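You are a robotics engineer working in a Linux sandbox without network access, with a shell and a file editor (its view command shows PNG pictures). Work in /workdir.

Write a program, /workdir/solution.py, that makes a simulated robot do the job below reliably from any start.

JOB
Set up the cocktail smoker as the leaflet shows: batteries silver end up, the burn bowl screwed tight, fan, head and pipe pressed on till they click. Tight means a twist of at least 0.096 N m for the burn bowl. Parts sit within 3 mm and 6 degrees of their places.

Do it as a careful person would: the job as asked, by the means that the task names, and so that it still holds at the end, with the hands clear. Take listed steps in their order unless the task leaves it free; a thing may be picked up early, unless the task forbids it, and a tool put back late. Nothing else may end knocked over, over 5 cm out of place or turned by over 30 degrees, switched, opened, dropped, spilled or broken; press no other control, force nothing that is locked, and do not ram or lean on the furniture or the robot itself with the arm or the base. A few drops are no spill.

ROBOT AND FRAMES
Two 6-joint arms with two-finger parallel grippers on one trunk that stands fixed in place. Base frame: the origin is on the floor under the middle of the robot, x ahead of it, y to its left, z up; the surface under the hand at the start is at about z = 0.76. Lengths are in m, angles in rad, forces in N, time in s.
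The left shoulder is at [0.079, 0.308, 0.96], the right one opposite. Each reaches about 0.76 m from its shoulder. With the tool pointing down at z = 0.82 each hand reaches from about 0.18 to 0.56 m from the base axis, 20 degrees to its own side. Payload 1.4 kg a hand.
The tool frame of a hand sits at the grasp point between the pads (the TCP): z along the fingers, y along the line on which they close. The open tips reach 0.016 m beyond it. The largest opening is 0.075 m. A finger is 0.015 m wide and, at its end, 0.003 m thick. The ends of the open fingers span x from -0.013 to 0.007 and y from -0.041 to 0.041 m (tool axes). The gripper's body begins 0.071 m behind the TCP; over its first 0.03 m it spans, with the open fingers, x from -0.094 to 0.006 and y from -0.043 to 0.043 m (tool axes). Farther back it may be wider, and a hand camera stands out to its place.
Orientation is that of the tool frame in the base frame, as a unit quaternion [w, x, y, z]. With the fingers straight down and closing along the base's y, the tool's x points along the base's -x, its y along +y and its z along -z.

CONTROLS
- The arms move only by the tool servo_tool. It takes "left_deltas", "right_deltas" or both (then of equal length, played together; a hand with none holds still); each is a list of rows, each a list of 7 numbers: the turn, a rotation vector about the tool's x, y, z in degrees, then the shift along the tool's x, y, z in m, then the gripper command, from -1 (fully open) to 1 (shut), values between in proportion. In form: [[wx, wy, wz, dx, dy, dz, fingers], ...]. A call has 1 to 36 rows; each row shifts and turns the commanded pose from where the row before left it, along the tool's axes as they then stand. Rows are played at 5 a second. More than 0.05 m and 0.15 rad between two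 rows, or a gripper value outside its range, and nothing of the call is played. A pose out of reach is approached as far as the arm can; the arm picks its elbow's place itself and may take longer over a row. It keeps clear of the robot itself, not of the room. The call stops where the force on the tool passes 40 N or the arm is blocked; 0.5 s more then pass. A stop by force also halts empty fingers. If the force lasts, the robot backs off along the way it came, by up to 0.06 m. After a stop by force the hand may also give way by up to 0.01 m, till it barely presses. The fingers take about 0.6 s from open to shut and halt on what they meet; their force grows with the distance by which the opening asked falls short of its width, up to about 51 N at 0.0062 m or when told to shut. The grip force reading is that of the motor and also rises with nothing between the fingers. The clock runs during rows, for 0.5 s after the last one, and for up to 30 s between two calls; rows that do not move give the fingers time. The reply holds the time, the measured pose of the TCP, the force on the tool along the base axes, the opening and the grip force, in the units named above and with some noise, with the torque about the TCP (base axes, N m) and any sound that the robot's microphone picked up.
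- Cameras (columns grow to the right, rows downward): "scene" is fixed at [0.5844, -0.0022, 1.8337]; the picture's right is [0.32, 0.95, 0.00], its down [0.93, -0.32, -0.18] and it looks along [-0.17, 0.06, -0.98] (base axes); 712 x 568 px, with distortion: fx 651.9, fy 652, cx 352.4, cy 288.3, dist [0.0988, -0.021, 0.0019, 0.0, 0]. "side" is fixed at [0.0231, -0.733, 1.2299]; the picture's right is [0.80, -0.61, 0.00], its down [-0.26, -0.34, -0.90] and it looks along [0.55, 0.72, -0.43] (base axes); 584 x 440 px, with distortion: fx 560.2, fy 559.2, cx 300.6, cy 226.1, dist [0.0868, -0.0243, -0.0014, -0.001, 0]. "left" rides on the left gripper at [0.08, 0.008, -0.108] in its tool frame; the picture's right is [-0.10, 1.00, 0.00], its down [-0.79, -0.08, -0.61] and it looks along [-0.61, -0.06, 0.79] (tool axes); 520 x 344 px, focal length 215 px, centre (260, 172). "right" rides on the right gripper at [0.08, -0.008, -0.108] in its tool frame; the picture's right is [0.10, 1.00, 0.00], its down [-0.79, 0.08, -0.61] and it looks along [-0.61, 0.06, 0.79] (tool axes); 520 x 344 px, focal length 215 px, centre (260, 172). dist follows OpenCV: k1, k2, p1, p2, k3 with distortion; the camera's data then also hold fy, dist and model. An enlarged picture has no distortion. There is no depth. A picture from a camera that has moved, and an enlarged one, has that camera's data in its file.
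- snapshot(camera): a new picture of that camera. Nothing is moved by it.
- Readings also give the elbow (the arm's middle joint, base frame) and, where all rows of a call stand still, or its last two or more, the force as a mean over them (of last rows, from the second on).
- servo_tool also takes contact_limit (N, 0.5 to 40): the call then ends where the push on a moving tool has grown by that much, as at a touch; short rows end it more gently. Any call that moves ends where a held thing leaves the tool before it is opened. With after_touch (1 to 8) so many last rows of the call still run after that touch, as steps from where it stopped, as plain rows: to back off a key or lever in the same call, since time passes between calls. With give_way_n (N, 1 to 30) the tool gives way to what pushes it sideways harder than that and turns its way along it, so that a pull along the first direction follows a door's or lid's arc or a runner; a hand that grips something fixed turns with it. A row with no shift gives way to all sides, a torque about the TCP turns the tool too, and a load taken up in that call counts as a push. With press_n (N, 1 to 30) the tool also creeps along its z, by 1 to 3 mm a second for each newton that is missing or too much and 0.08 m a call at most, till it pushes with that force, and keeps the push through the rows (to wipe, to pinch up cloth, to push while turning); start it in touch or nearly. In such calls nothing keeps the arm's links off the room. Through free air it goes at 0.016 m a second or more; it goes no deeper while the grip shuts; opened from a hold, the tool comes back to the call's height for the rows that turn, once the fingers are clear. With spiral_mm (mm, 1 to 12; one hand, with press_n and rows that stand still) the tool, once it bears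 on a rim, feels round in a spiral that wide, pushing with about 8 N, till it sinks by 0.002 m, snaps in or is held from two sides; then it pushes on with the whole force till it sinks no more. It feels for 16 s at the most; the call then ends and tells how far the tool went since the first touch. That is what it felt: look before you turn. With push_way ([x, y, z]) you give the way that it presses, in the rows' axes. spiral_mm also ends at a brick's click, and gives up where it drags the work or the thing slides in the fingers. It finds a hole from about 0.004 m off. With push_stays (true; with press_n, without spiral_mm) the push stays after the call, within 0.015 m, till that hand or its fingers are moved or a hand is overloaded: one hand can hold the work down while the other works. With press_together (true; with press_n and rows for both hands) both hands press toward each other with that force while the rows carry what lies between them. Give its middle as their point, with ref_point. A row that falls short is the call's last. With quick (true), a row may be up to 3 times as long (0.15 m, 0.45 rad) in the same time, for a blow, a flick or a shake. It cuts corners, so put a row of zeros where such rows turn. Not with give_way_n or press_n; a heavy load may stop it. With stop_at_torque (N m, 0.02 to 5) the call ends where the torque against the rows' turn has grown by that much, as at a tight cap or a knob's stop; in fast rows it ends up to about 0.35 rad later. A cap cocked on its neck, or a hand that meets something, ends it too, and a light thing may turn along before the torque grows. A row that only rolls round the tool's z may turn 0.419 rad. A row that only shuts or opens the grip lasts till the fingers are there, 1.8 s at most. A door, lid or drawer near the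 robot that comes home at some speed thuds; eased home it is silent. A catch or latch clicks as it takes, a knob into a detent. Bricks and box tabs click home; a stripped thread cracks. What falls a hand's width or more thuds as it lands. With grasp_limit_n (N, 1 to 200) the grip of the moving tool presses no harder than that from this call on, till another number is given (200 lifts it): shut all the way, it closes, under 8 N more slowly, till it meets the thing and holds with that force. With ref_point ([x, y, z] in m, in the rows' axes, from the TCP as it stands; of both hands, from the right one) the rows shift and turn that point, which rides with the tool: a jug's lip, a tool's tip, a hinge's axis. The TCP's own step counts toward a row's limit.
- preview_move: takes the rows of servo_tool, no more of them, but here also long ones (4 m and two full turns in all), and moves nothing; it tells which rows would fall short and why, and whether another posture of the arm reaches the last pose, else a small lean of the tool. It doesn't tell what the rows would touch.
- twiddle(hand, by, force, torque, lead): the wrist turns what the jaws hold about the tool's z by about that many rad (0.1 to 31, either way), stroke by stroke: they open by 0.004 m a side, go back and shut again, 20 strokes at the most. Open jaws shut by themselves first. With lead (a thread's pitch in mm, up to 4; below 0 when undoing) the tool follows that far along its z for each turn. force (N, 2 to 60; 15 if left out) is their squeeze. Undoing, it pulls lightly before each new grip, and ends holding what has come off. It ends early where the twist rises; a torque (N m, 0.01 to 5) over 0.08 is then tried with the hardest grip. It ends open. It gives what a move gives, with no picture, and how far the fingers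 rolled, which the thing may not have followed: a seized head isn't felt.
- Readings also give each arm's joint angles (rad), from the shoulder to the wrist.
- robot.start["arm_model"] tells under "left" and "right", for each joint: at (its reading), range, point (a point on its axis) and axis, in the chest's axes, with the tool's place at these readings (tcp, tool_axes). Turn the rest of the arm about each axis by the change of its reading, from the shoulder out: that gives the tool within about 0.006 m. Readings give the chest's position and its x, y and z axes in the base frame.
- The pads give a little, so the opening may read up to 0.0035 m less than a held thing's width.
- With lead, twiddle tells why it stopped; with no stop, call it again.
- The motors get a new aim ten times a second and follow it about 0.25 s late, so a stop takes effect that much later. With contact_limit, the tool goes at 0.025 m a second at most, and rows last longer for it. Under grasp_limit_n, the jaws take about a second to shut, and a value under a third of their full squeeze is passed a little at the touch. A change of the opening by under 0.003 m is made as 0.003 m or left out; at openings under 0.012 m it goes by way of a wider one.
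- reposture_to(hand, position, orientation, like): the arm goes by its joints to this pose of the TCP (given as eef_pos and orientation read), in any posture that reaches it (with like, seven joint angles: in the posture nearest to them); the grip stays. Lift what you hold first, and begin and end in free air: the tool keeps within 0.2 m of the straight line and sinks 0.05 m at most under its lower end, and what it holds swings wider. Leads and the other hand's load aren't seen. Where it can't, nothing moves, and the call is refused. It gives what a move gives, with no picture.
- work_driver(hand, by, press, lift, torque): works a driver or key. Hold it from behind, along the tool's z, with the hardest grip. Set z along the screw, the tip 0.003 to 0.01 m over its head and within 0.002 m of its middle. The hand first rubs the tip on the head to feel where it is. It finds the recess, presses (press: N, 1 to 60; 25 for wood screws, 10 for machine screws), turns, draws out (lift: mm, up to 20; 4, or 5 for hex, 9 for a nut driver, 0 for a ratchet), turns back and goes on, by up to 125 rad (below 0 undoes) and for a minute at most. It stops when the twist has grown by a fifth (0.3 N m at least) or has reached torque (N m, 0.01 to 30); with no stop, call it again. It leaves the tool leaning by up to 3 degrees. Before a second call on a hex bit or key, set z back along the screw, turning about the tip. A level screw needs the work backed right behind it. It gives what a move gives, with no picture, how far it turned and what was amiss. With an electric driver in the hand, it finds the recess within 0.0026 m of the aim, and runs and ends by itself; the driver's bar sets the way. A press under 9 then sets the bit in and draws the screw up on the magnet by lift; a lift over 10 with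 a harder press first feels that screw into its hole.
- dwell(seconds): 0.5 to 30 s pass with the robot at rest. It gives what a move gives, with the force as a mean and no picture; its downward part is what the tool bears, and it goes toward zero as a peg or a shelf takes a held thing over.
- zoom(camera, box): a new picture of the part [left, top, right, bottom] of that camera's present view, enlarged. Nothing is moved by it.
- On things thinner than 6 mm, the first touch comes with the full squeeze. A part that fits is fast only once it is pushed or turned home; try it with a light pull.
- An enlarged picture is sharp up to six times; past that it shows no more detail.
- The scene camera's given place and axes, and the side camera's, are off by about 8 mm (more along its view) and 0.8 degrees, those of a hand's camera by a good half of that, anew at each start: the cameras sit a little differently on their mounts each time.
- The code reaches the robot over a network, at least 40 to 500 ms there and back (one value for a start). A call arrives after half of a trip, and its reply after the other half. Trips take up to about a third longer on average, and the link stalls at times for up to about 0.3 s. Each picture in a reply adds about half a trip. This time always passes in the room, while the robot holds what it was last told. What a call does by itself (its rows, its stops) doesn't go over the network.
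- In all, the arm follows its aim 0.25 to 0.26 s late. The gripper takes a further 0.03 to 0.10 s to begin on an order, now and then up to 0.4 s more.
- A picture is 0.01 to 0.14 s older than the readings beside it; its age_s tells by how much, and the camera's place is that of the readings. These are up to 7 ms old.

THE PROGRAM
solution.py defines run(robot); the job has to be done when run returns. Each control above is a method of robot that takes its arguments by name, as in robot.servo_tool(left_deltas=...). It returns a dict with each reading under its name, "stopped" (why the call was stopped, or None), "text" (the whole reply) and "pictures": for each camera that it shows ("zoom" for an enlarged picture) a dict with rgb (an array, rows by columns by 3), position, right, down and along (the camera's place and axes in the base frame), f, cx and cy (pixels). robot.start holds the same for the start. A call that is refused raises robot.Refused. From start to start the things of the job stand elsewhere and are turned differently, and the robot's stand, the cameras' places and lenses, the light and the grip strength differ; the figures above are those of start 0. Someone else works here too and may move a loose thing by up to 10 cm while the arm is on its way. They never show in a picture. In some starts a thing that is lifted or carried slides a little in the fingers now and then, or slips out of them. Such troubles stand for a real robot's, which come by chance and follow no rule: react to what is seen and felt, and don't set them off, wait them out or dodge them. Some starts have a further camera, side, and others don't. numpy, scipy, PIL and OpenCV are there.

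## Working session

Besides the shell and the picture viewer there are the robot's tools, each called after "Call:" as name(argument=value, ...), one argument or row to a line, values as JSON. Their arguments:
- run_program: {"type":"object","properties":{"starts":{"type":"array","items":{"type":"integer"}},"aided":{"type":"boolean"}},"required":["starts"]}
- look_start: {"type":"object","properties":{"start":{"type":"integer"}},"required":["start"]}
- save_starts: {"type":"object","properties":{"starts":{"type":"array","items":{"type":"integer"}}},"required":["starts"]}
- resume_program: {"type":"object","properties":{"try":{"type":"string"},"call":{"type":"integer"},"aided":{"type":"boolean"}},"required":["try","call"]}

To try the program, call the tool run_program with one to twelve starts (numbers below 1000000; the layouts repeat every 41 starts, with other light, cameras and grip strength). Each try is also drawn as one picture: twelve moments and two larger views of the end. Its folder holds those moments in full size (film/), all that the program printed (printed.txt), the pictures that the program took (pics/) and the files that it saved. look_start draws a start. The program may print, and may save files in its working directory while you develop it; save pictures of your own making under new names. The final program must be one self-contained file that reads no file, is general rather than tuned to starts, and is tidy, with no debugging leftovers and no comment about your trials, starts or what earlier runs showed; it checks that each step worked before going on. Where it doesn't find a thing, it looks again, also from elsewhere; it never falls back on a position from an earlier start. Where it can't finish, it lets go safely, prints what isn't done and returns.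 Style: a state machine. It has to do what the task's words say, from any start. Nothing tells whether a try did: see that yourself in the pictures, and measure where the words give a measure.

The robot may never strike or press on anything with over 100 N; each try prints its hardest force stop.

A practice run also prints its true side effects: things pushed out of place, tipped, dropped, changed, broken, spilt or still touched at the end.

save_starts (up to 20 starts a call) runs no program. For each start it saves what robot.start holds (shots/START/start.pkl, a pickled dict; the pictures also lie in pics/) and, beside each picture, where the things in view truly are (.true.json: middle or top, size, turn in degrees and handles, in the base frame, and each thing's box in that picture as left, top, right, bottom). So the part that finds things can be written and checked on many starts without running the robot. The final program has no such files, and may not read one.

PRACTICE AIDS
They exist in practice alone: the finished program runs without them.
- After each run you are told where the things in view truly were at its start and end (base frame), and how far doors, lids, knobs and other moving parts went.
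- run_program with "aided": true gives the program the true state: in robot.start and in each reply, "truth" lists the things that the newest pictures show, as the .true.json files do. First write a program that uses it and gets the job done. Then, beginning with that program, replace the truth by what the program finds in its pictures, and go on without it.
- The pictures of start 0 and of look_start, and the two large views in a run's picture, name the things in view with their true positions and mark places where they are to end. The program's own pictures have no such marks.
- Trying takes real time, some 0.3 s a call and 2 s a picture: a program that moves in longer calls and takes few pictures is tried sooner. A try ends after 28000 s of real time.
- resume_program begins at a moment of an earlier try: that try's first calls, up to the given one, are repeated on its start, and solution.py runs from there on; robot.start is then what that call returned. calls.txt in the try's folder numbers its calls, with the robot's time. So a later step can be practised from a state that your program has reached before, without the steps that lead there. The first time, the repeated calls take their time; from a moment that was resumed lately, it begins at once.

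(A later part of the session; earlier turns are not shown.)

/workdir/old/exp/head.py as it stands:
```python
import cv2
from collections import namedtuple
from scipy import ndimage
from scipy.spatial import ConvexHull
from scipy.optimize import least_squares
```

```bash
cd /workdir && cat src/room.py src/sight.py
```

```text
# ---------------------------------------------------------------- keeping clear

FAR = 0.06
COUNTER_SIDE, COUNTER_TOP = -0.47, 0.93


def skin(block, step):
    """Points over the faces of a block that is given by its eight corners."""
    block = block.reshape(2, 2, 2, 3)
    sizes = [np.linalg.norm(np.diff(block, axis=k), axis=-1).max() for k in range(3)]
    grid = np.array(list(product(*[np.linspace(0, 1, int(size / step) + 2) for size in sizes])))
    grid = grid[((grid == 0) | (grid == 1)).any(1)]
    return np.einsum("ni,nj,nk,ijkd->nd", *np.stack([1 - grid, grid], -1).transpose(1, 0, 2), block)


@lru_cache(None)
def hand_skin(width):
    return np.vstack([skin(block, np.clip(4 - block[:, 2].max() / 6, 4, 14)) for block in hand_blocks(width)]) * MM


class Room:
    """Where the things stand, and ways for the hands among them."""

    def __init__(self, arms):
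        self.arms, self.places = arms, {}

    def bodies(self, but=None):
        """Shapes and poses of the standing things, and of the hands and their loads save for the arm but."""
        found = {name: (SHAPES[name], T) for name, T in self.places.items()}
        for arm in self.arms.values():
            if arm is not but:
                found[arm.hand] = hand_shape(round(max(arm.width, 0))), arm.tool
                if arm.load:
                    found[arm.load] = SHAPES[arm.load], arm.tool @ arm.hold
        return found

    def ground(self, point):
        """Height of what lies under a point: one of the wooden plates, or the table."""
        for name, top in (("board", DECK), ("rack", RACK_TOP), ("stand", RACK_TOP)):
            if name in self.places and (np.abs(apply(inv(self.places[name]), point)[:2]) < SHAPES[name].box[1, :2]).all():
                return TABLE + top * MM
        return TABLE

    @staticmethod
    def clearance(points, bodies):
        least = min(FAR, np.maximum(points[:, 1] - COUNTER_SIDE, points[:, 2] - COUNTER_TOP).min())
        for shape, T in bodies:
            least = shape.distance(apply(inv(T), points), least)
        return least

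    def gauge(self, arm, width, ignore=()):
        """A function that tells how near this hand, at a tool pose, comes to anything; its tips may touch the table."""
        bodies, points = [body for name, body in self.bodies(arm).items() if name not in ignore], hand_skin(round(width))
        floor = TABLE - np.clip(points[:, 2], -0.01, 0.012)
        return lambda T: min(self.clearance(apply(T, points), bodies), (apply(T, points)[:, 2] - floor).min())

    def route(self, arm, goal, margin):
        """Joint angles from here to goal: the lowest way that keeps the margin, else the clearest."""
        points = hand_skin(round(max(arm.width, 0)))
        if arm.load:
            points = np.vstack([points, apply(arm.hold, SHAPES[arm.load].points)])
        bodies = list(self.bodies(arm).values())

        def room_at(T):
            return min(self.clearance(apply(T, points), bodies), apply(T, points)[:, 2].min() - TABLE)

        ends = [fk(arm.hand, q) for q in (arm.joints, goal)]
        tight = [(T, room_at(T) - 0.002) for T in ends]
        routes = []
        for lift, back in ((0, 0), (0.04, 0), (0.08, 0), (0.08, 0.05), (0.12, 0.03), (0.12, 0.09), (0.17, 0.07), (0.22, 0.12)):
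            level = min(T[2, 3] for T in ends) + lift
            stops = [arm.joints]
            for T in ends:
                inward = unit((shoulder(arm.hand) - T[:3, 3]) * [1, 1, 0]) * min(back, max(T[0, 3] - 0.3, 0))
                stops.append(ik(arm.hand, moved(T, inward + UP * max(level - T[2, 3], 0))))
            stops = [stops[0], *(np.clip(q, Q_MIN + arm.offsets + 0.1, Q_MAX + arm.offsets - 0.05) for q in stops[1:]), goal]
            stops = stops if lift else stops[::3]
            path = np.vstack([np.linspace(a, b, int(np.abs(b - a).max() / 0.04) + 2) for a, b in zip(stops, stops[1:])])
            spare = min(room_at(T) - min(margin, *(room + 0.2 * gap(T, end)[0] for end, room in tight))
                        for T in (fk(arm.hand, q) for q in path))
            if spare >= 0:
                return path
            routes.append((spare, path))
        return max(routes, key=lambda route: route[0])[1]

    def travel(self, arm, T, margin=0.03):
        if not arm.follow(self.route(arm, ik(arm.hand, T), margin), 0.8 if arm.load else 1.2):
            raise Blocked

    def hover(self, arm, x, y, z, tilt):
        """Takes the hand to a place in the air on its own side, facing away from its shoulder."""
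        spot = np.array([x, y * SIDE[arm.hand], z])
        T = pose(tool_axes(bearing(arm.hand, spot), tilt), spot)
        if gap(arm.tool, T)[0] > 0.02:
            self.travel(arm, T, 0.04)

    def park(self, arm):
        self.hover(arm, 0.18, 0.44, 1.08, 0.3)


# ---------------------------------------------------------------- seeing

Search = namedtuple("Search", "span step grain least")
SEARCHES = {"board": Search(360, 6, 5, 0.5), "rack": Search(360, 8, 4, 0.55), "first battery": Search(1, 1, 1.2, 0.55),
            "second battery": Search(1, 1, 1.2, 0.55), "pellet": Search(1, 1, 1.2, 0.6), "stand": Search(360, 8, 4, 0.5),
            "pipe": Search(360, 5, 2, 0.55), "head": Search(360, 12, 3, 0.55), "fan": Search(36, 12, 1.5, 0.6),
            "bowl": Search(1, 1, 1.5, 0.55), "mould": Search(1, 1, 2, 0.6), "ice": Search(1, 1, 1.5, 0.55),
            "dome": Search(1, 1, 3, 0.45), "glass": Search(1, 1, 2, 0.42)}
LOOKOUTS = ((0.33, 0.3, 1.05, 0.4), (0.33, 0.14, 1.02, 0.2), (0.44, 0.36, 1.0, 0.5), (0.27, 0.32, 1.0, 0.1))
BOARD_VIEWS = ((10, 0, 0.16, 0.17), (25, 30, 0.12, 0.15), (20, -40, 0.12, 0.16), (30, 0, 0.08, 0.14),
               (0, 0, 0.22, 0.14), (5, 25, 0.2, 0.2), (35, -20, 0.1, 0.19))


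def upright(T):
    return T[2, 2] > 0.7


class Sight:
    """Takes pictures, finds the things in them, and calibrates the arms."""

    def __init__(self, link, room):
        self.link, self.room = link, room
        self.scene = Eye(link, "scene")
        self.sightings, self.fingers, self.boards = [], {}, {}

    def overview(self, eye, count):
        """A camera's whole view, put together from count by count enlarged parts."""
        boxes = [np.r_[np.maximum(eye.frame * at / count - 4, 0), np.minimum(eye.frame * (at + 1) / count + 4, eye.frame)]
                 for at in corners(range(count), range(count))]
        return View(mosaic([eye.picture(box) for box in boxes]), eye.camera)

    def look(self, eye, points=None, margin=0.0):
        """A view from a camera, enlarged on the points if there are any."""
        box = None
        if points is not None:
            c = apply(inv(eye.camera), points)
            depth = np.maximum(c[:, 2:], 0.03)
            pixels, pad = eye.centre + eye.f * c[:, :2] / depth, eye.f * margin / depth.min()
            low, high = np.clip([pixels.min(0) - pad, pixels.max(0) + pad], 0, eye.frame)
            half = eye.frame / 2 * np.clip(((high - low) / eye.frame).max(), 1 / 6, 1)
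            middle = np.clip((low + high) / 2, half, eye.frame - half)
            box = np.r_[middle - half, middle + half]
        view = View(eye.picture(box), eye.camera)
        view.blockers = list(self.room.bodies().values())
        return view

    def overviews(self, first):
        """Views of the table, one after another: from the scene camera, then from the hands, first one first."""
        arms = sorted(self.room.arms.values(), key=lambda arm: arm is not first)
        for arm in arms:
            self.room.park(arm)
        yield self.overview(self.scene, 3)
        for lookout, arm in product(LOOKOUTS, arms):
            if not arm.load:
                arm.opening = OPEN
                self.room.hover(arm, *lookout)
                yield self.overview(arm, 3)

    def spot(self, view, shape, search, shunned):
        """Best fit of a shape that stands on the table or on a plate, clear of the other things and the shunned places."""
        reach = np.clip((view.eye[2] - TABLE) * (0.09 if search.span > 1 else 0.055), 0.03, 0.1)
        spots = corners(np.arange(0.26 + reach, 0.82, 2 * reach), np.arange(-0.55 + reach, 0.58, 2 * reach), [TABLE])
        spots = spots[view.inside(view.project(spots), -0.1 * view.size.max())]
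        poses = [pose(rz(a), p) for a in np.radians(np.arange(0, search.span, search.step)) for p in spots]
        view.blockers = others = list(self.room.bodies().values())

        def grounded(T):
            T = moved(T, (view.eye - T[:3, 3]) * (self.room.ground(T[:3, 3]) - TABLE) / (view.eye[2] - TABLE))
            free = (all(np.linalg.norm(T[:2, 3] - place[:2]) > 0.02 for place in shunned)
                    and self.room.clearance(apply(T, shape.points), others) > -0.015
                    and self.room.clearance(apply(T, [shape.middle]), others) > 0)
            shows = free and len(view.trace(shape, T).pixels) > 0.4 * len(view.trace(shape, T, -1000, blocked=False).pixels)
            return T if shows else None

        found = sweep(view, shape, poses, 1.45 * reach, search.grain * MM, best=8, grounded=grounded)
        return best_fit([refine([view], shape, T, spread((0.3, 0.3, 6), (6, 6, 2)), 0.006, rounds=4) for T in found])

    def survey(self, view, layouts, shunned):
        """The places of the things in whichever layout fits a view from above best; nothing if none fits."""
        found, best = {}, 0
        for layout in layouts:
            name, rest = next(iter(layout.items()))
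            search = SEARCHES[name]
            if abs(rest[2, 2]) < 0.7 and search.span < 360:
                search = search._replace(span=360, step=12)
            fit = self.spot(view, Shape.joined([(SHAPES[member], at) for member, at in layout.items()]), search, shunned)
            if fit.support > max(search.least, best):
                T = pose(rz(yaw_of(fit.pose)), [*fit.pose[:2, 3], self.room.ground(fit.pose[:3, 3])])
                found, best = {member: T @ at for member, at in layout.items()}, fit.support
        return found

    def vantage(self, arm, target, tilt, swing, back, up):
        """Tool pose that lies back from and above the target, or None if the arm can't be there."""
        heading = bearing(arm.hand, target) + np.radians(swing) * np.array([0.6, 1])
        T = pose(tool_axes(heading[1], np.radians(tilt)), target + up * UP - back * rz(heading[0])[:, 0])
        free = arm.slack(ik(arm.hand, T)) > 0.12 and self.room.gauge(arm, OPEN)(T) > 0.035
        return T if free else None

    def fit_board(self, arm, reach):
        """Fit of the board, within reach of its known place, as this hand's camera sees it."""
        shape, B = SHAPES["board"], self.room.places["board"]
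        views = [self.look(arm)]
        rolls = np.radians(np.arange(-9, 10, 3)) if reach > 0.02 else [0.0]
        axis = unit(B[:3, 3] - views[0].eye)
        found = sweep(views[0], shape, [turned(B, rot(axis * a), B[:3, 3]) for a in rolls], reach, 2 * MM)
        B = best_fit([refine(views, shape, T, spread(4, 10), 0.008, rounds=4) for T in found] or
                     [Fit(B, None, 0, 0, 0)]).pose
        for xs, height in (((45, 120), 85), ((-115, -10), 25)):
            views.append(self.look(arm, apply(B, corners(xs, (-35, 35), (15, height)) * MM), 0.005))
        return refine(views, shape, B, spread(4, 10), 0.004)

    def locate(self, views, name, guesses, reach, slack):
        """Fit of a thing that is within reach of one of the guessed poses, the first by preference.

        It may lean off that pose by about slack degrees.
        """
        shape, cov, fits = SHAPES[name], spread((slack, slack, 5), 4), []
        yaws = {"fan": (-9, 0, 9, 18), "head": (-8, -4, 0, 4, 8), "pipe": (-6, -3, 0, 3, 6)}.get(name, (0,))
        for T in guesses:
            poses = [T @ pose(rz(a)) for a in np.radians(yaws)]
            starts = [T] + [S for view in views for S in sweep(view, shape, poses, reach, 0.8 * MM, best=2)]
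            fits.append(best_fit([refine(views, shape, S, cov, 0.002, rounds=4) for S in starts]))
        return best_fit(fits) if best_fit(fits).support > fits[0].support + 0.04 else fits[0]

    def board_for(self, arm):
        """Where this hand's camera has the board, or None if it sees too little of it."""
        known = self.boards.get(arm)
        if known is None or max(gap(known[0], arm.camera)) > 0.0005:
            fits = (self.fit_board(arm, reach) for reach in (0.012, 0.11))
            sound = (fit.pose for fit in fits if fit.support > 0.5 and np.sqrt(np.diag(fit.cov)[3:]).max() < MM)
            self.boards[arm] = arm.camera, next(sound, None)
        return self.boards[arm][1]

    def views_of(self, name, T, reach):
        """Close views of a thing near the pose T on the board, each camera put right by what it sees of the board."""
        views = []
        for arm in self.room.arms.values():
            if self.board_for(arm) is not None:
                change = self.room.places["board"] @ inv(self.board_for(arm))
                views.append(self.look(arm, apply(inv(change) @ T, SHAPES[name].points), reach))
                views[-1].camera = change @ arm.camera
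        return views

    def fit_fingers(self, arm, views):
        """Finds the camera's mount from views of the fingers, taken at the present opening."""
        shape, prior = finger_shape(arm.width), inv(arm.given_mount)
        for view in views:
            view.camera, view.blockers = np.eye(4), []
        cov = np.linalg.inv(adjoint(prior)) @ spread(0.6, 4) @ np.linalg.inv(adjoint(prior)).T
        starts = [moved(prior, np.array(by) * MM) for by in product((-5, 0, 5), repeat=3)]
        fit = best_fit([refine(views, shape, T, cov, 0.003, prior, 4) for T in starts])
        if fit.support > 0.45:
            self.fingers[arm.hand] = fit.pose, fit.cov + spread(0.1, 0.2)
        else:
            self.fingers[arm.hand] = prior, cov
        return fit

    def calibrate(self, arm):
        """Views the board from several sides to find the arm's joint offsets. Tells whether enough views fitted."""
        finger_views, count = [], 0
        arm.opening = 44.0
        for spec in BOARD_VIEWS:
            T = self.vantage(arm, apply(self.room.places["board"], [-0.03 * SIDE[arm.hand], 0, 0.03]), *spec)
            if count == 5 or T is None:
                continue
            self.room.travel(arm, T, 0.04)
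            fit = self.fit_board(arm, 0.07 if count == 0 else 0.035 if count == 1 else 0.015)
            finger_views.append(self.look(arm, apply(arm.tool, corners((-25, 7), (-32, 32), (-25, 16)) * MM)))
            if fit.support > 0.6:
                count += 1
                self.sightings.append((arm, arm.joints - arm.offsets, inv(fit.pose) @ arm.camera))
                self.solve()
        self.fit_fingers(arm, finger_views)
        self.solve()
        return count >= 3

    def solve(self):
        """Joint offsets, camera mounts and board pose that explain all sightings of the board."""
        arms = list(self.room.arms.values())
        board = self.room.places["board"]
        priors = [self.fingers.get(arm.hand, (inv(arm.given_mount), spread(0.6, 4))) for arm in arms]
        weights = [np.linalg.cholesky(np.linalg.inv(cov)).T for _, cov in priors]

        def unpack(x):
            mounts = [inv(tool @ twist(m)) for (tool, _), m in zip(priors, x[15:].reshape(2, 6))]
            return board @ pose(rz(x[0]), [x[1], x[2], 0]), x[3:15].reshape(2, 6), mounts

        def misses(x):
            B, offsets, mounts = unpack(x)
            out = [x[:3] / [0.015, 0.015, 0.015], x[3:15] / 0.08, weights[0] @ x[15:21], weights[1] @ x[21:]]
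            for arm, q, camera in self.sightings:
                k = arms.index(arm)
                miss = untwist(inv(fk(arm.hand, q + offsets[k]) @ mounts[k]) @ B @ camera)
                out += [np.degrees(miss[:3]) / 0.2, miss[3:] / (0.7 * MM)]
            return np.concatenate(out)

        B, offsets, mounts = unpack(least_squares(misses, np.zeros(27), loss="soft_l1", f_scale=2, x_scale=0.01).x)
        for arm, offset, mount in zip(arms, offsets, mounts):
            arm.offsets, arm.mount = offset, mount
        change = B @ inv(board)
        self.scene.mount = change @ self.scene.mount
        self.room.places.update({name: change @ T for name, T in self.room.places.items()})
```

```bash
cd /workdir && cat exp/dev.py tools/mk.sh tools/ck.sh tmp/t6.py tmp/v.py tools/ed.py
```

```text
import pickle, time, traceback
np.set_printoptions(precision=2, suppress=True, linewidth=200)
LOG = open('log.txt', 'w')
def say(*a,**k):
    print(*a, file=LOG, flush=True,**k)
NAMES={'oak pellet':'pellet','rocks glass':'glass','ice ball':'ice','smoke dome':'dome','fan wheel':'fan','smoker head':'head','burn bowl':'bowl','smoke pipe':'pipe','ice mould':'mould','smoker board':'board'}
def true_poses(truth):
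    out={};nb=0
    for t in truth or []:
        n=NAMES.get(t['name'])
        if t['name']=='battery': n=('first battery','second battery')[nb];nb+=1
        if n is None or 'centre' not in t: continue
        out[n]=pose(rz(np.radians(t['yaw'])),[*t['centre'][:2],t['foot_top_z'][0]])
    return out
def fmt(x): return '[%.1f %.1f %.1f deg | %.1f %.1f %.1f mm]'%(*np.degrees(x[:3]),*(x[3:]*1e3))
def spy(cls,name,after):
    f=getattr(cls,name)
    def g(*a,**k):
        r=f(*a,**k);after(r,*a,**k);return r
    setattr(cls,name,g)
spy(Sight,'fit_board',lambda r,s,arm,reach:(r.support<.6 or VERBOSE or reach>.1) and say('  board',arm.hand,reach,'%.2f'%r.support,r.count,fmt(untwist(inv(s.room.places['board'])@r.pose)),'sd',np.sqrt(np.diag(r.cov)[3:])*1e3))
spy(Sight,'fit_fingers',lambda r,s,arm,v:say('  fingers',arm.hand,'%.2f'%r.support,r.count,fmt(untwist(arm.given_mount@r.pose)),'sd',fmt(np.sqrt(np.diag(r.cov)))))
VIEWS=[]
def keep(tag,views,**k):
    VIEWS.append(dict(tag=tag,views=[dict(rgb=np.uint8(v.rgb),f=v.f,cx=v.centre[0]+.5,cy=v.centre[1]+.5,camera=v.camera.copy(),blockers=[(next((n for n,x in SHAPES.items() if x is s),None) or round(2*s.bulk[0][:,1].min()),T) for s,T in v.blockers]) for v in views],**k))
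def save(): pickle.dump(VIEWS,open('views.pkl','wb'))
VERBOSE=0
J=None
def on_locate(r,s,views,name,T,*a):
    T=T[0]
    keep(name+' '+STATE,views,fits=[(name,r.pose)])
    say('  locate',name,'%.2f'%r.support,r.count,'moved',fmt(untwist(inv(T)@r.pose)),*(('goal',fmt(untwist(inv(J.goal)@r.pose))) if STATE not in('approach','hand_over') else ()),len(views))
spy(Sight,'locate',on_locate)
def on_play(r,a,aims,**k):
    R=a.link.readings
    known=('stops so far','t:','left_','right_','left joints allow','right joints allow','chest','truth')
    extra=[l for l in R['text'].splitlines() if not l.startswith(known)]
    if extra or not r: say('   !!',a.hand,R['stopped'],extra)
    if J and J.todo and J.part.base in J.places:
        print(a.link.robot.calls,STATE,a.hand,len(aims),'part',fmt(untwist(inv(J.goal)@a.tool@a.hold)) if a.load else '','lag',((np.array(aims[-1])+a.offsets-a.joints)*1e3).round(),'way',a.way.astype(int),'sag',(a.sag*1e3).round(),'F',a.read('force'),'M',a.read('moment'),'w %.1f'%a.width,file=TRACE,flush=True)
    if STATE in LOUD and J and a is J.arm:
        P=inv(J.goal)@a.tool@a.hold
        say('    play',fmt(untwist(P)),'F',np.array(R.get(a.hand+'_mean force',a.read('force'))),'M',a.read('moment'),'w %.1f'%a.width)
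LOUD=('insert','press','screw');TRACE=open('log.txt'.replace('log','trace'),'w') if LOG.name!='/dev/null' else LOG
spy(Arm,'play',on_play)
spy(Arm,'settle',lambda r,a,T,point=np.zeros(3),within=0:say('  settle',r,(apply(a.tool,point)-apply(T,point))*1e3))
spy(Arm,'grip',lambda r,a,*x:say('  grip',x,'%.1f'%a.width,a.read('grip_force')))
def ht(T): return '(%.0f %.0f)'%(np.degrees(np.arctan2(T[1,2],T[0,2])),np.degrees(np.arccos(-T[2,2])))
def on_plan(p,*a): say('  plan',p.arm and (p.arm.hand,'%.1f'%p.cost,ht(p.pick),ht(p.put)),p.taker and ('relay',p.grip[:3,3]*1e3,ht(p.meeting@p.grip)))
spy(Planner,'best',on_plan)
spy(Sight,'spot',lambda r,s,view,shape,search,sh:say('  spot',search,'%.2f'%r.support,r.count,r.pose[:3,3]*1e3,'%.0f'%np.degrees(yaw_of(r.pose))))
spy(Sight,'overview',lambda r,s,eye,n:(setattr(r,'blockers',list(s.room.bodies().values())),keep('overview '+eye.name,[r],fits=[],places=dict(s.room.places))))
spy(Job,'set_board',lambda r,j,B:say('  set board',B[:3,3]*1e3,'%.1f'%np.degrees(yaw_of(B))))
def only(j):
    if ONLY:
        keepers=[n for n in PARTS if n in ONLY or n not in j.untouched]
        for n in list(PARTS):
            if n not in keepers: del PARTS[n]
        j.todo=[n for n in ONLY]
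spy(Job,'calibrate',lambda r,j:only(j))
STATE=''
def wrap_state(n):
    f=getattr(Job,n)
    def g(j):
        global STATE,J
        STATE,J=n,j
        if n in CKPT: checkpoint(j,n)
        if n!='choose': say('==',n,j.todo[:1],'t',j.link.readings['t'],'real %.0f'%(time.time()-T0),'call',j.link.robot.calls)
        return f(j)
    setattr(Job,n,g)
for st in State:
    if hasattr(Job,st.name.lower()): wrap_state(st.name.lower())
T0=time.time()
_run=run
CKPT=('approach','press','carry','hand_over','find','poke','lost','finish','check','put_down')
RESUME=None;ONLY=None
class Proxy:
    def __init__(s,robot): s.robot,s.start,s.calls,s.Refused=robot,robot.start,0,robot.Refused
    def __getattr__(s,n):
        def f(**k):
            s.calls+=1
            return getattr(s.robot,n)(**k)
        return f
def plain(x,j):
    if isinstance(x,Counter): return ('@cnt',{k.name:v for k,v in x.items()})
    if isinstance(x,Arm): return ('@arm',x.hand)
    if isinstance(x,tuple) and hasattr(x,'_fields'): return ('@nt',type(x).__name__,[plain(v,j) for v in x])
    return x
def unplain(x,j):
    if isinstance(x,tuple) and len(x) and isinstance(x[0],str):
        if x[0]=='@cnt': return Counter({State[k]:v for k,v in x[1].items()})
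        if x[0]=='@arm': return j.arms[x[1]]
        if x[0]=='@nt': return globals()[x[1]](*[unplain(v,j) for v in x[2]])
    return x
def checkpoint(j,n):
    start={k:v for k,v in j.link.robot.start.items() if k!='pictures'}
    start['pictures']={c:{k:(v.shape if k=='rgb' else v) for k,v in p.items()} for c,p in j.link.robot.start['pictures'].items()}
    pickle.dump(dict(state=n,calls=j.link.robot.calls,start=start,readings={k:v for k,v in j.link.readings.items() if k!='pictures'},
      arms={h:{k:v for k,v in a.__dict__.items() if k!='link'} for h,a in j.arms.items()},places=j.places,scene=j.sight.scene.mount,
      job={k:plain(v,j) for k,v in j.__dict__.items() if k not in('link','arms','room','sight','places')}),open('ck_%d.pkl'%j.link.robot.calls,'wb'))
def resumed(robot):
    import base64,zlib
    c=pickle.loads(zlib.decompress(base64.b64decode(RESUME)))
    for p in c['start']['pictures'].values(): p['rgb']=np.zeros(p['rgb'],np.uint8)
    robot.start,robot.calls=c['start'],c['calls']
    j=Job(robot);j.link.readings=c['readings']
    for h,a in j.arms.items(): a.__dict__.update(c['arms'][h])
    j.places.update(c['places']);j.sight.scene.mount=c['scene']
    for a in j.arms.values(): a.bare=getattr(a,'bare',a.sag);a.aimed=c['arms'][a.hand].get('aimed',ik(a.hand,a.command))
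    j.__dict__.update({k:unplain(v,j) for k,v in c['job'].items()})
    return j,State[c['state'].upper()]
def main(robot):
    if RESUME:
        j,state=resumed(robot)
        only(j)
        for n in list(PARTS):
            if n not in j.todo and n in j.untouched: del PARTS[n]
        j.visits[state]-=1;j.run(state)
    else:
        j=Job(robot)
        j.run()
def run(robot):
    try: main(Proxy(robot))
    except Exception: say(traceback.format_exc());raise
    finally:
        save()
        if J and 'board' in J.places: say('end',*(n+fmt(untwist(inv(J.places['board'])@T)) for n,T in J.places.items() if n in PARTS and n not in J.todo),'board',J.places.get('board',np.eye(4))[:3,3]*1e3,sep='\n  ')
#!/bin/bash
cd /workdir; cat $(for f in $(cat src/ORDER); do echo src/$f.py; done) "$@" > solution.py; python -c "exec(open('solution.py').read().replace(\"open('log.txt'\",\"open('/dev/null'\"))"
#!/bin/bash
# tools/ck.sh RUN CALL [extra files]: dev build that resumes from a checkpoint
cd /workdir; r=$1; c=$2; shift 2
python -c "
import base64,zlib
print('RESUME=%r'%base64.b64encode(zlib.compress(open('runs/$r/ck_$c.pkl','rb').read())).decode())" > tmp/ck.py
tools/mk.sh exp/dev.py tmp/ck.py "$@"
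exec(open('/workdir/tools/env.py').read())
class Rb:
    def __init__(s,k): s.start=pickle.load(open(f'/workdir/shots/{k}/start.pkl','rb'))
def ht(T): return '(%.0f %.0f)'%(np.degrees(np.arctan2(T[1,2],T[0,2])),np.degrees(np.arccos(-T[2,2])))
def mkjob(k):
    j=Job(Rb(k));t=[]
    for c in ('scene','side','left','right'):
        f=f'/workdir/shots/{k}/pics/000_{c}.true.json'
        if os.path.exists(f):
            x=json.load(open(f));x=x if isinstance(x,list) else x['things']
            for n,T in true_poses(x).items(): j.places.setdefault(n,T)
    j.places['leaflet']=j.places['board']
    for a in j.arms.values():
        spot=np.array([0.18,0.44*SIDE[a.hand],1.08]);T=pose(tool_axes(bearing(a.hand,spot),.3),spot)
        put(j,a,T)
    return j
def put(j,a,T):
    x,y,z,w=Rotation.from_matrix(T[:3,:3]).as_quat();j.link.readings[a.hand+'_orientation']=[w,x,y,z];j.link.readings[a.hand+'_eef_pos']=T[:3,3]
if __name__=='__main__':
  for k in range(12):
    j=mkjob(k);out=[];t0=time.time()
    while j.todo:
        if j.name in j.places and (len(sys.argv)<2 or j.name in sys.argv[1:]):
            pl=Planner(j.room,j.name,j.goal,[]).best()
            out.append(j.name[:4]+(' %s %.0f %s%s'%(pl.arm.hand[0],pl.cost,ht(pl.pick),ht(pl.put)) if pl.arm else ' NONE'))
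            if pl.taker: out.append('\n    relay give %s take %s %s %s'%(ht(pl.meeting@inv(j.places['pipe'])@pl.pick),ht(pl.meeting@pl.grip),pl.grip[:3,3]*1e3,(inv(j.places['pipe'])@pl.pick)[:3,3]*1e3)+str(pl.meeting[:3,2]))
        j.places[j.name]=j.goal;j.todo.pop(0)
    print(k,'%.0fs'%(time.time()-t0),' | '.join(out))
exec(open('/workdir/tools/env.py').read())
run,pat=sys.argv[1:3];sel=eval(sys.argv[3]) if len(sys.argv)>3 else slice(None)
es=[e for e in load(run) if pat in e['tag']]
es=[es[i] for i in sel] if isinstance(sel,(list,tuple)) else es[sel]
show(es,cols=int(sys.argv[4]) if len(sys.argv)>4 else 3,size=int(sys.argv[5]) if len(sys.argv)>5 else 440)
def sub(f,a,b,n=1):
    f='/workdir/src/'+f+'.py' if '/' not in f else f
    s=open(f).read();assert s.count(a)>=1,(f,a);open(f,'w').write(s.replace(a,b) if n==0 else s.replace(a,b,n))
def cut(f,a,b,new):
    f='/workdir/src/'+f+'.py' if '/' not in f else f
    s=open(f).read();i=s.index(a);j=s.index(b,i+1) if b else len(s);open(f,'w').write(s[:i]+new+s[j:])
```

```bash
cd /workdir && cat src/things.py src/head.py; cat tools/env.py
```

```text
# ---------------------------------------------------------------- the things; origins lie in the middle of the foot

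UNIT_X, UNIT_TOP, RING_X, DECK, MOTOR_X, MOTOR_TOP = 82, 73.7, -62, 18.6, 94, 80.5
CELL_X, CELL_Y, SOCKET_X, STUD_X, LID = 62.6, 10.2, -24.5, 18, 29.3
RACK_TOP, LEG_X, BAR_Z, SHORT_LEG = 14, 61, 78, 34


def board_shape():
    s = Shape()
    s.plate(135, 72, 18, DECK, 3, (30, 16, 4))
    s.rim(oblong(38.1, 27.2, 2.5, (18, 13, 0)), (UNIT_X, 0, DECK), (0, 90), "both", GREY)
    s.uprights(UNIT_X, 38.1, 27.2, np.linspace(DECK + 3, UNIT_TOP - 3, 16), GREY, 2)
    s.prism(corners((-37.6, 37.6), (-26.8, 26.8), [0]), (UNIT_X, 0), 0, UNIT_TOP - 0.4)
    for r, out, count in ((51.1, 0, 60), (25.5, 180, 40)):
        s.rim(circle(r, count), (RING_X, 0, DECK), (out, 90), "both", GREY)
        s.rim(circle(r, count), (RING_X, 0, 25.1), (out, 90), "outline", GREY, 3.5)
    return s


def works_shape():
    """What shows of the motor unit's top until the head is on."""
    s = Shape()
    s.rim(oblong(38.1, 27.2, 2.5, (18, 13, 0)), (UNIT_X, 0, UNIT_TOP), (0, 90), "outline", GREY, 2)
    s.rim(oblong(31.8, 20.2, 1, (18, 13, 0)), (UNIT_X, 0, 79.5), (20, 90), "outline", GREY)
    for xs, ys in (((-33, 33), (19.5, 22)), ((-33, 33), (-22, -19.5)), ((30.5, 33), (-22, 22)), ((-33, -30.5), (-22, 22))):
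        s.prism(corners(xs, ys, [0]), (UNIT_X, 0), 70, 78.8)
    s.rim(circle(9.1, 28), (MOTOR_X, 0, MOTOR_TOP), (0, 90), "any")
    s.lathe(MOTOR_X, 2.47, np.linspace(82, 89, 5))
    s.prism(circle(2.5, 8)[0], (MOTOR_X, 0), 70, 90.5)
    for y in (CELL_Y, -CELL_Y):
        s.rim(circle(9.6, 20), (CELL_X, y, 76.4), (0, 90), "any", (1, 1, 1))
    return s


def rack_shape():
    s = Shape()
    s.plate(80, 26, 8, RACK_TOP, 2.5, (24, 8, 2))
    for x in (-52, 0):
        s.rim(circle(10.5, 16), (x, 0, 28), (0, 90), "any")
        s.prism(circle(10, 12)[0], (x, 0), RACK_TOP, 28)
    return s


def stand_shape():
    """The pipe's holder, in the pipe's axes."""
    s = Shape()
    s.plate(86, 28, 8, RACK_TOP, 2.5, (24, 8, 2))
    for x, top in ((LEG_X, 28), (-LEG_X, 28 + SHORT_LEG)):
        s.lathe(x, 8.6, np.arange(RACK_TOP + 2, top, 4))
        s.prism(circle(8.6, 12)[0], (x, 0), RACK_TOP, top)
    return s


def battery_shape():
    s = Shape()
    s.lathe(0, 7.1, np.linspace(2, 32, 18), BLUE)
    s.lathe(0, 7.1, np.linspace(34.5, 47, 8))
    s.rim(circle(7.1, 24), (0, 0, 33.4), (-5, 5), "both", WARM)
    s.rim(circle(7.1, 24), (0, 0, 48.2), (0, 90), "any", fillet=0.1)
    s.rim(circle(7.1, 24), (0, 0, 0), (0, -90), "outline", BLUE, 0.3)
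    s.rim(circle(2.4, 10), (0, 0, 50.1), (0, 90), "outline", fillet=0.3)
    s.prism(circle(7.1, 16)[0], (0, 0), 0, 48.2)
    return s


def pellet_shape():
    s = Shape()
    s.lathe(0, 7.55, np.linspace(2, 28, 16))
    s.rim(circle(7.55, 28), (0, 0, 29.7), (0, 90), "outline", fillet=1.3)
    s.rim(circle(7.55, 28), (0, 0, 0), (0, -90), "outline", fillet=1.3)
    s.prism(circle(7.2, 16)[0], (0, 0), 0.5, 29.5)
    return s


def fan_shape():
    s = Shape()
    s.rim(circle(16, 44), (0, 0, 0), (0, -90), "outline", WARM, 0.3)
    s.rim(circle(16, 44), (0, 0, 2), (0, 90), "outline", WARM, 0.3)
    s.rim(circle(5, 22), (0, 0, 13.8), (0, 90), "outline", LIGHT, 0.5)
    s.prism(circle(16, 20)[0], (0, 0), 0, 2)
    s.prism(circle(4.7, 10)[0], (0, 0), 0, 13.5)
    turns = np.array([rz(k * np.pi / 5) for k in range(10)])

    def all_round(points):
        return np.vstack([np.broadcast_to(points, (4, 3)) @ R.T for R in turns])

    for side in (1, -1):
        top, end = corners(np.linspace(7.5, 15, 4), [0.69 * side], [12.8]), corners([16.1], [0.69 * side], (3.5, 6, 9, 11.5))
        s.crease(all_round(top), all_round([0, side, 0]), UP, "any", LIGHT)
        s.crease(all_round(end), all_round([1, 0, 0]), all_round([0, side, 0]), "outline")
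    for R in turns:
        s.prism(corners((0, 16.1), (-0.69, 0.69), [0]) @ R.T, (0, 0), 0, 12.8)
    return s


def head_shape():
    s = Shape()
    s.rim(oblong(38, 27, 1, (20, 14, 0)), (0, 0, 0), (0, -90), "outline", GREY)
    s.uprights(0, 38, 27, np.linspace(2, 23, 8), GREY)
    s.rim(oblong(36.9, 26.1, 3, (20, 14, 0)), (0, 0, LID), (0, 90), "outline", GREY, 3.3)
    s.solid(np.vstack([corners((-38, 38), (-27, 27), (0, 24)), corners((-34, 34), (-23, 23), [LID - 0.3])]))
    s.boss(SOCKET_X, 9, LID, 44.8, WARM)
    s.lathe(STUD_X, 4.8, np.linspace(LID + 1, 35.5, 4), GOLD)
    s.rim(circle(4.05, 16), (STUD_X, 0, 38.1), (30, 90), "outline", GOLD)
    s.rim(circle(4.8, 16), (STUD_X, 0, LID), (0, 90), "both", GOLD)
    s.prism(circle(4.2, 12)[0], (STUD_X, 0), LID, 38.1)
    return s


def bowl_shape():
    s = Shape()
    s.lathe(0, 13.45, np.linspace(13, 25, 12), GOLD)
    s.lathe(0, np.linspace(10.1, 11.2, 6), np.linspace(1, 10.5, 6), GOLD)
    s.rim(circle(13.45, 36), (0, 0, 26.1), (0, 90), "outline", GOLD)
    s.rim(circle(13.45, 18), (0, 0, 26.1), (0, 90), "both")
    s.rim(circle(13.45, 36), (0, 0, 11.8), (0, -90), "outline")
    s.rim(circle(10.05, 28), (0, 0, 0), (0, -90), "outline", GOLD)
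    s.rim(circle(11.1, 32), (0, 0, 26.1), (135, 90), "any")
    s.prism(circle(13.45, 18)[0], (0, 0), 11.8, 26.1)
    s.prism(circle(10, 14)[0], (0, 0), 0, 11.8)
    return s


def pipe_shape():
    s = Shape()
    a = np.linspace(0, np.pi / 2, 7)
    bend = np.c_[LEG_X - 20 + 20 * np.cos(a), 0 * a, BAR_Z - 20 + 20 * np.sin(a)]
    s.tube(np.vstack([[LEG_X, 0, 0], bend, bend[::-1] * [-1, 1, 1], [-LEG_X, 0, SHORT_LEG]]), 4.95, 80, WARM)
    for x, z in ((LEG_X, 0), (-LEG_X, SHORT_LEG)):
        s.rim(circle(4.95, 12), (x, 0, z), (0, -90), "outline", WARM, 0.5)
    return s


def glass_shape():
    s = Shape()
    s.rim(circle(29.1, 48), (0, 0, 64), (0, 90), "any", SHADE)
    s.rim(circle(27, 48), (0, 0, 64), (180, 90), "any", SHADE)
    s.lathe(0, np.linspace(25.6, 28.9, 16), np.linspace(3, 61, 16), slope=-0.058)
    s.rim(circle(25.4, 30), (0, 0, 0), (-4, -90), "outline")
    s.solid(np.vstack([circle(25.4, 16)[0], circle(29.1, 16)[0] + 64 * UP]), clear=True)
    return s


def ice_shape():
    s = Shape()
    s.ball(20 * UP, 20, 48)
    return s


def mould_shape():
    s = Shape()
    s.rim(circle(22, 40), (0, 0, 9.8), (0, 90), "outline", BLUE)
    s.rim(circle(22, 40), (0, 0, 9.8), (0, 90), "both")
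    s.rim(circle(22, 40), (0, 0, 0), (0, -90), "outline", BLUE)
    s.lathe(0, 22, np.linspace(1, 9, 4), BLUE)
    s.prism(circle(22, 20)[0], (0, 0), 0, 9.8)
    return s


def dome_shape():
    s = Shape()
    a = np.linspace(0.08, 1.25, 12)
    r, z = 54.8 * np.cos(a), 65.5 + 47 * np.sin(a)
    s.lathe(0, 54.8, np.linspace(3, 65, 14))
    s.lathe(0, r, z, slope=np.arctan2(54.8 * np.sin(a), 47 * np.cos(a)))
    s.rim(circle(54.8, 40), (0, 0, 0), (0, -90), "outline")
    s.boss(0, 12, 110, 130, WARM)
    s.rim(circle(7.2, 20), (0, 0, 130), (135, 90), "any")
    s.solid(np.vstack([circle(55, 16)[0]] + [circle(u, 16)[0] + v * UP for u, v in zip(r[::3], z[::3])]), clear=True)
    return s


def leaflet_shape():
    """Only its bulk, in the board's axes: it stands behind the board like a tent."""
    s = Shape()
    s.solid(np.vstack([corners((-222, 224), (92, 250), [0]), corners((-222, 224), (155, 190), [295])]))
    return s


def finger_shape(width):
    """The outlines of both fingers as the hand's own camera sees them, in tool axes."""
    s = Shape()
    outer = np.array([[6, 1.61, 14.8], [6.45, 6.22, -12.75], [6.9, 8.6, -19.6], [7.45, 17.9, -42.6]])
    inner = np.array([[-8.1, 0, 14.8], [-17.5, 0, 4.7], [-29, 0, -12.6], [-59.2, 2.8, -42.6]])
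    for side in (1, -1):
        for line, out in ((outer, side), (inner, -side)):
            line = (line + [0, width / 2, 0]) * [1, side, 1]
            for a, b in zip(line, line[1:]):
                s.wire(np.linspace(a, b, 10)[1:-1], b - a, [0, out, 0])
        s.wire(corners([4.5], side * (width / 2 + np.array([0.4, 0.8, 1.2])), [15.8]), [0, 1, 0], [0.5, 0, 1])
    return s


def hand_blocks(width):
    """Corners of the blocks that make up a gripper opened to width: fingers, body, motor, camera and its stalk."""
    sections = [corners((back, 6.5), (0, thick), [z]) for z, back, thick in
                ((16, -6, 2), (5, -17, 3.5), (-13, -29, 6.3), (-43, -59, 18), (-66, -90, 30))]
    blocks = [(np.stack([a, b], 1).reshape(8, 3) + [0, width / 2, 0]) * [1, side, 1]
              for side in (1, -1) for a, b in zip(sections, sections[1:])]
    return blocks + [corners((-94, 8), (-48, 48), (-66, -104)), corners((-90, -8), (-38, 38), (-104, -205)),
                     corners((76, 106), (-24, 24), (-102, -136)), corners((-10, 80), (-12, 12), (-112, -132))]


@lru_cache(None)
def hand_shape(width):
    s = Shape()
    for block in hand_blocks(width):
        s.solid(block, clear=block[:, 0].max() > 50)
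    return s


def lying(radius, length):
    return shift(-length / 2, 0, radius) @ pose(ry(np.pi / 2))


def capsized(height):
    return shift(0, 0, height) @ pose(ry(np.pi))


UPRIGHT = np.eye(4)
SHAPES = {"board": Shape.joined([(board_shape(), UPRIGHT), (works_shape(), UPRIGHT)]), "rack": rack_shape(),
          "stand": stand_shape(), "first battery": battery_shape(), "second battery": battery_shape(),
          "pellet": pellet_shape(), "fan": fan_shape(), "head": head_shape(), "bowl": bowl_shape(), "pipe": pipe_shape(),
          "glass": glass_shape(), "ice": ice_shape(), "mould": mould_shape(), "dome": dome_shape(),
          "leaflet": leaflet_shape()}
HOLDERS = {"rack": {"first battery": shift(-52, 0, RACK_TOP), "second battery": shift(0, 0, RACK_TOP),
                    "pellet": shift(52, 0, RACK_TOP)},
           "stand": {"pipe": shift(0, 0, RACK_TOP)}, "mould": {"ice": shift(0, 0, 3)}}
TUMBLED = {"first battery": [lying(7.1, 50)], "second battery": [lying(7.1, 50)], "pellet": [lying(7.55, 30)],
           "fan": [capsized(13.8), lying(16, 13)], "bowl": [capsized(26.1), lying(13.45, 26)],
           "pipe": [shift(0, 40 * way, 4.95) @ pose(rx(way * np.pi / 2)) for way in (1, -1)]}
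"""Sets up the cocktail smoker in the order of its leaflet.

Things are found by fitting edge models to the pictures. The board serves as the target on which both
arms and their cameras are calibrated, and every part is lined up by two cameras before it goes in.
"""
from collections import Counter, namedtuple
from contextlib import suppress
from dataclasses import dataclass
from enum import Enum, auto
from functools import cached_property, lru_cache
from itertools import combinations, permutations, product, takewhile

import cv2
import numpy as np
from scipy import ndimage
from scipy.optimize import least_squares
from scipy.spatial import ConvexHull
from scipy.spatial.transform import Rotation

MM = 0.001
TABLE = 0.76
UP = np.array([0.0, 0.0, 1.0])
SIDE = {"left": 1.0, "right": -1.0}
import pickle,time,os,sys,json
for f in open('/workdir/src/ORDER').read().split():
    exec(compile(open('/workdir/src/'+f+'.py').read(),f+'.py','exec'))
sys.path.insert(0,'/workdir/tools')
from mont import mont
np.set_printoptions(precision=2,suppress=True,linewidth=200)
def draw(view,items,crop=None,size=None,pad=25):
    """items: (shape,T,colour)"""
    trs=[(view.trace(s,T),c) for s,T,c in items]
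    im=np.uint8(np.clip(view.rgb,0,255));o=np.zeros(2);k=1
    if crop is not None:
        px=np.vstack([trs[i][0].pixels for i in crop])
        if len(px):
            c=(px.min(0)+px.max(0))/2;r=(px.max(0)-px.min(0)).max()/2+pad
            o=np.maximum(c-r,0).astype(int);e=(c+r).astype(int);im=im[o[1]:e[1],o[0]:e[0]]
    if size:
        k=size/max(im.shape[:2]);im=cv2.resize(im,None,fx=k,fy=k,interpolation=cv2.INTER_CUBIC if k>1 else cv2.INTER_AREA)
    im=np.ascontiguousarray(im)
    for t,c in trs:
        for p in t.pixels:
            q=np.round((p-o+.5)*k-.5).astype(int)
            if 0<=q[0]<im.shape[1]-1 and 0<=q[1]<im.shape[0]-1: im[q[1]:q[1]+2,q[0]:q[0]+2]=c
    return im
NAMES={'oak pellet':'pellet','rocks glass':'glass','ice ball':'ice','smoke dome':'dome','fan wheel':'fan','smoker head':'head','burn bowl':'bowl','smoke pipe':'pipe','ice mould':'mould','smoker board':'board','leaflet':'leaflet'}
def true_poses(truth):
    out={};nb=0
    for t in truth:
        n=NAMES.get(t['name'])
        if t['name']=='battery': n=('first battery','second battery')[nb];nb+=1
        if t['name']=='parts holder': n='rack' if t['size'][2]<.04 else 'stand'
        if n is None or 'centre' not in t: continue
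        out[n]=pose(rz(np.radians(t['yaw']+(180 if n=='stand' else 0))),[*t['centre'][:2],t['foot_top_z'][0]])
    if 'rack' not in out and 'pellet' in out: out['rack']=out['pellet']@shift(-52,0,-14)
    if 'stand' not in out and 'pipe' in out: out['stand']=out['pipe']@shift(0,0,-14)
    return out
def load(run):
    out=pickle.load(open(f'/workdir/runs/{run}/views.pkl','rb'))
    for e in out:
        vs=[]
        for p in e['views']:
            v=View(p,p['camera']);v.blockers=[(SHAPES[n] if n in SHAPES else hand_shape(n),T) for n,T in p['blockers']];vs.append(v)
        e['views']=vs
    return out
def show(entries,out='tmp/a.png',cols=3,size=520,pick=None):
    ims=[]
    for e in entries:
        for k,v in enumerate(e['views']):
            if pick is None or k in pick:
                im=draw(v,[(SHAPES[n] if n in SHAPES else finger_shape(n),T,c) for (n,T),c in zip(e['fits'],[(255,0,255),(0,255,0),(0,255,255)])],None,size)
                im=np.ascontiguousarray(im[::-1,::-1]);cv2.putText(im,e['tag'],(3,14),0,.5,(255,255,0),1);ims.append(im)
    mont(ims,out,cols)
def per_edge(pairs,shape,label=''):
    """pairs: (view,T)"""
    import copy
    for k,e in enumerate(shape.edges):
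        s=copy.copy(shape);s.edges=[e];sup=[];off=[];sup0=[]
        for v,T in pairs:
            b=v.blockers;v.blockers=[x for x in b if x[0] is not shape];t=v.trace(s,T);v.blockers=b
            if not len(t.pixels): continue
            o,w=v.edges_near(t,5);l=np.minimum(w*2,1)*np.exp(-.5*(o/1.2)**2);sup+=list(l.max(1))
            j=(w*np.exp(-.5*(o/3)**2)).argmax(1);i=np.arange(len(j));ok=w[i,j]>.2;off+=list((o[i,j]/t.scale*1e3)[ok])
            o,w=v.edges_near(t._replace(tints=t.tints*0),5);sup0+=list((np.minimum(w*2,1)*np.exp(-.5*(o/1.2)**2)).max(1))
        p=e[0](np.array([100,-200,200.]))[0]
        if sup: print(label,k,'z %.1f..%.1f x %.0f..%.0f'%(p[:,2].min(),p[:,2].max(),p[:,0].min(),p[:,0].max()),e[1],'n',len(sup),'sup %.2f plain %.2f'%(np.mean(sup),np.mean(sup0)),'off',np.percentile(off,[25,50,75]) if off else '')
```

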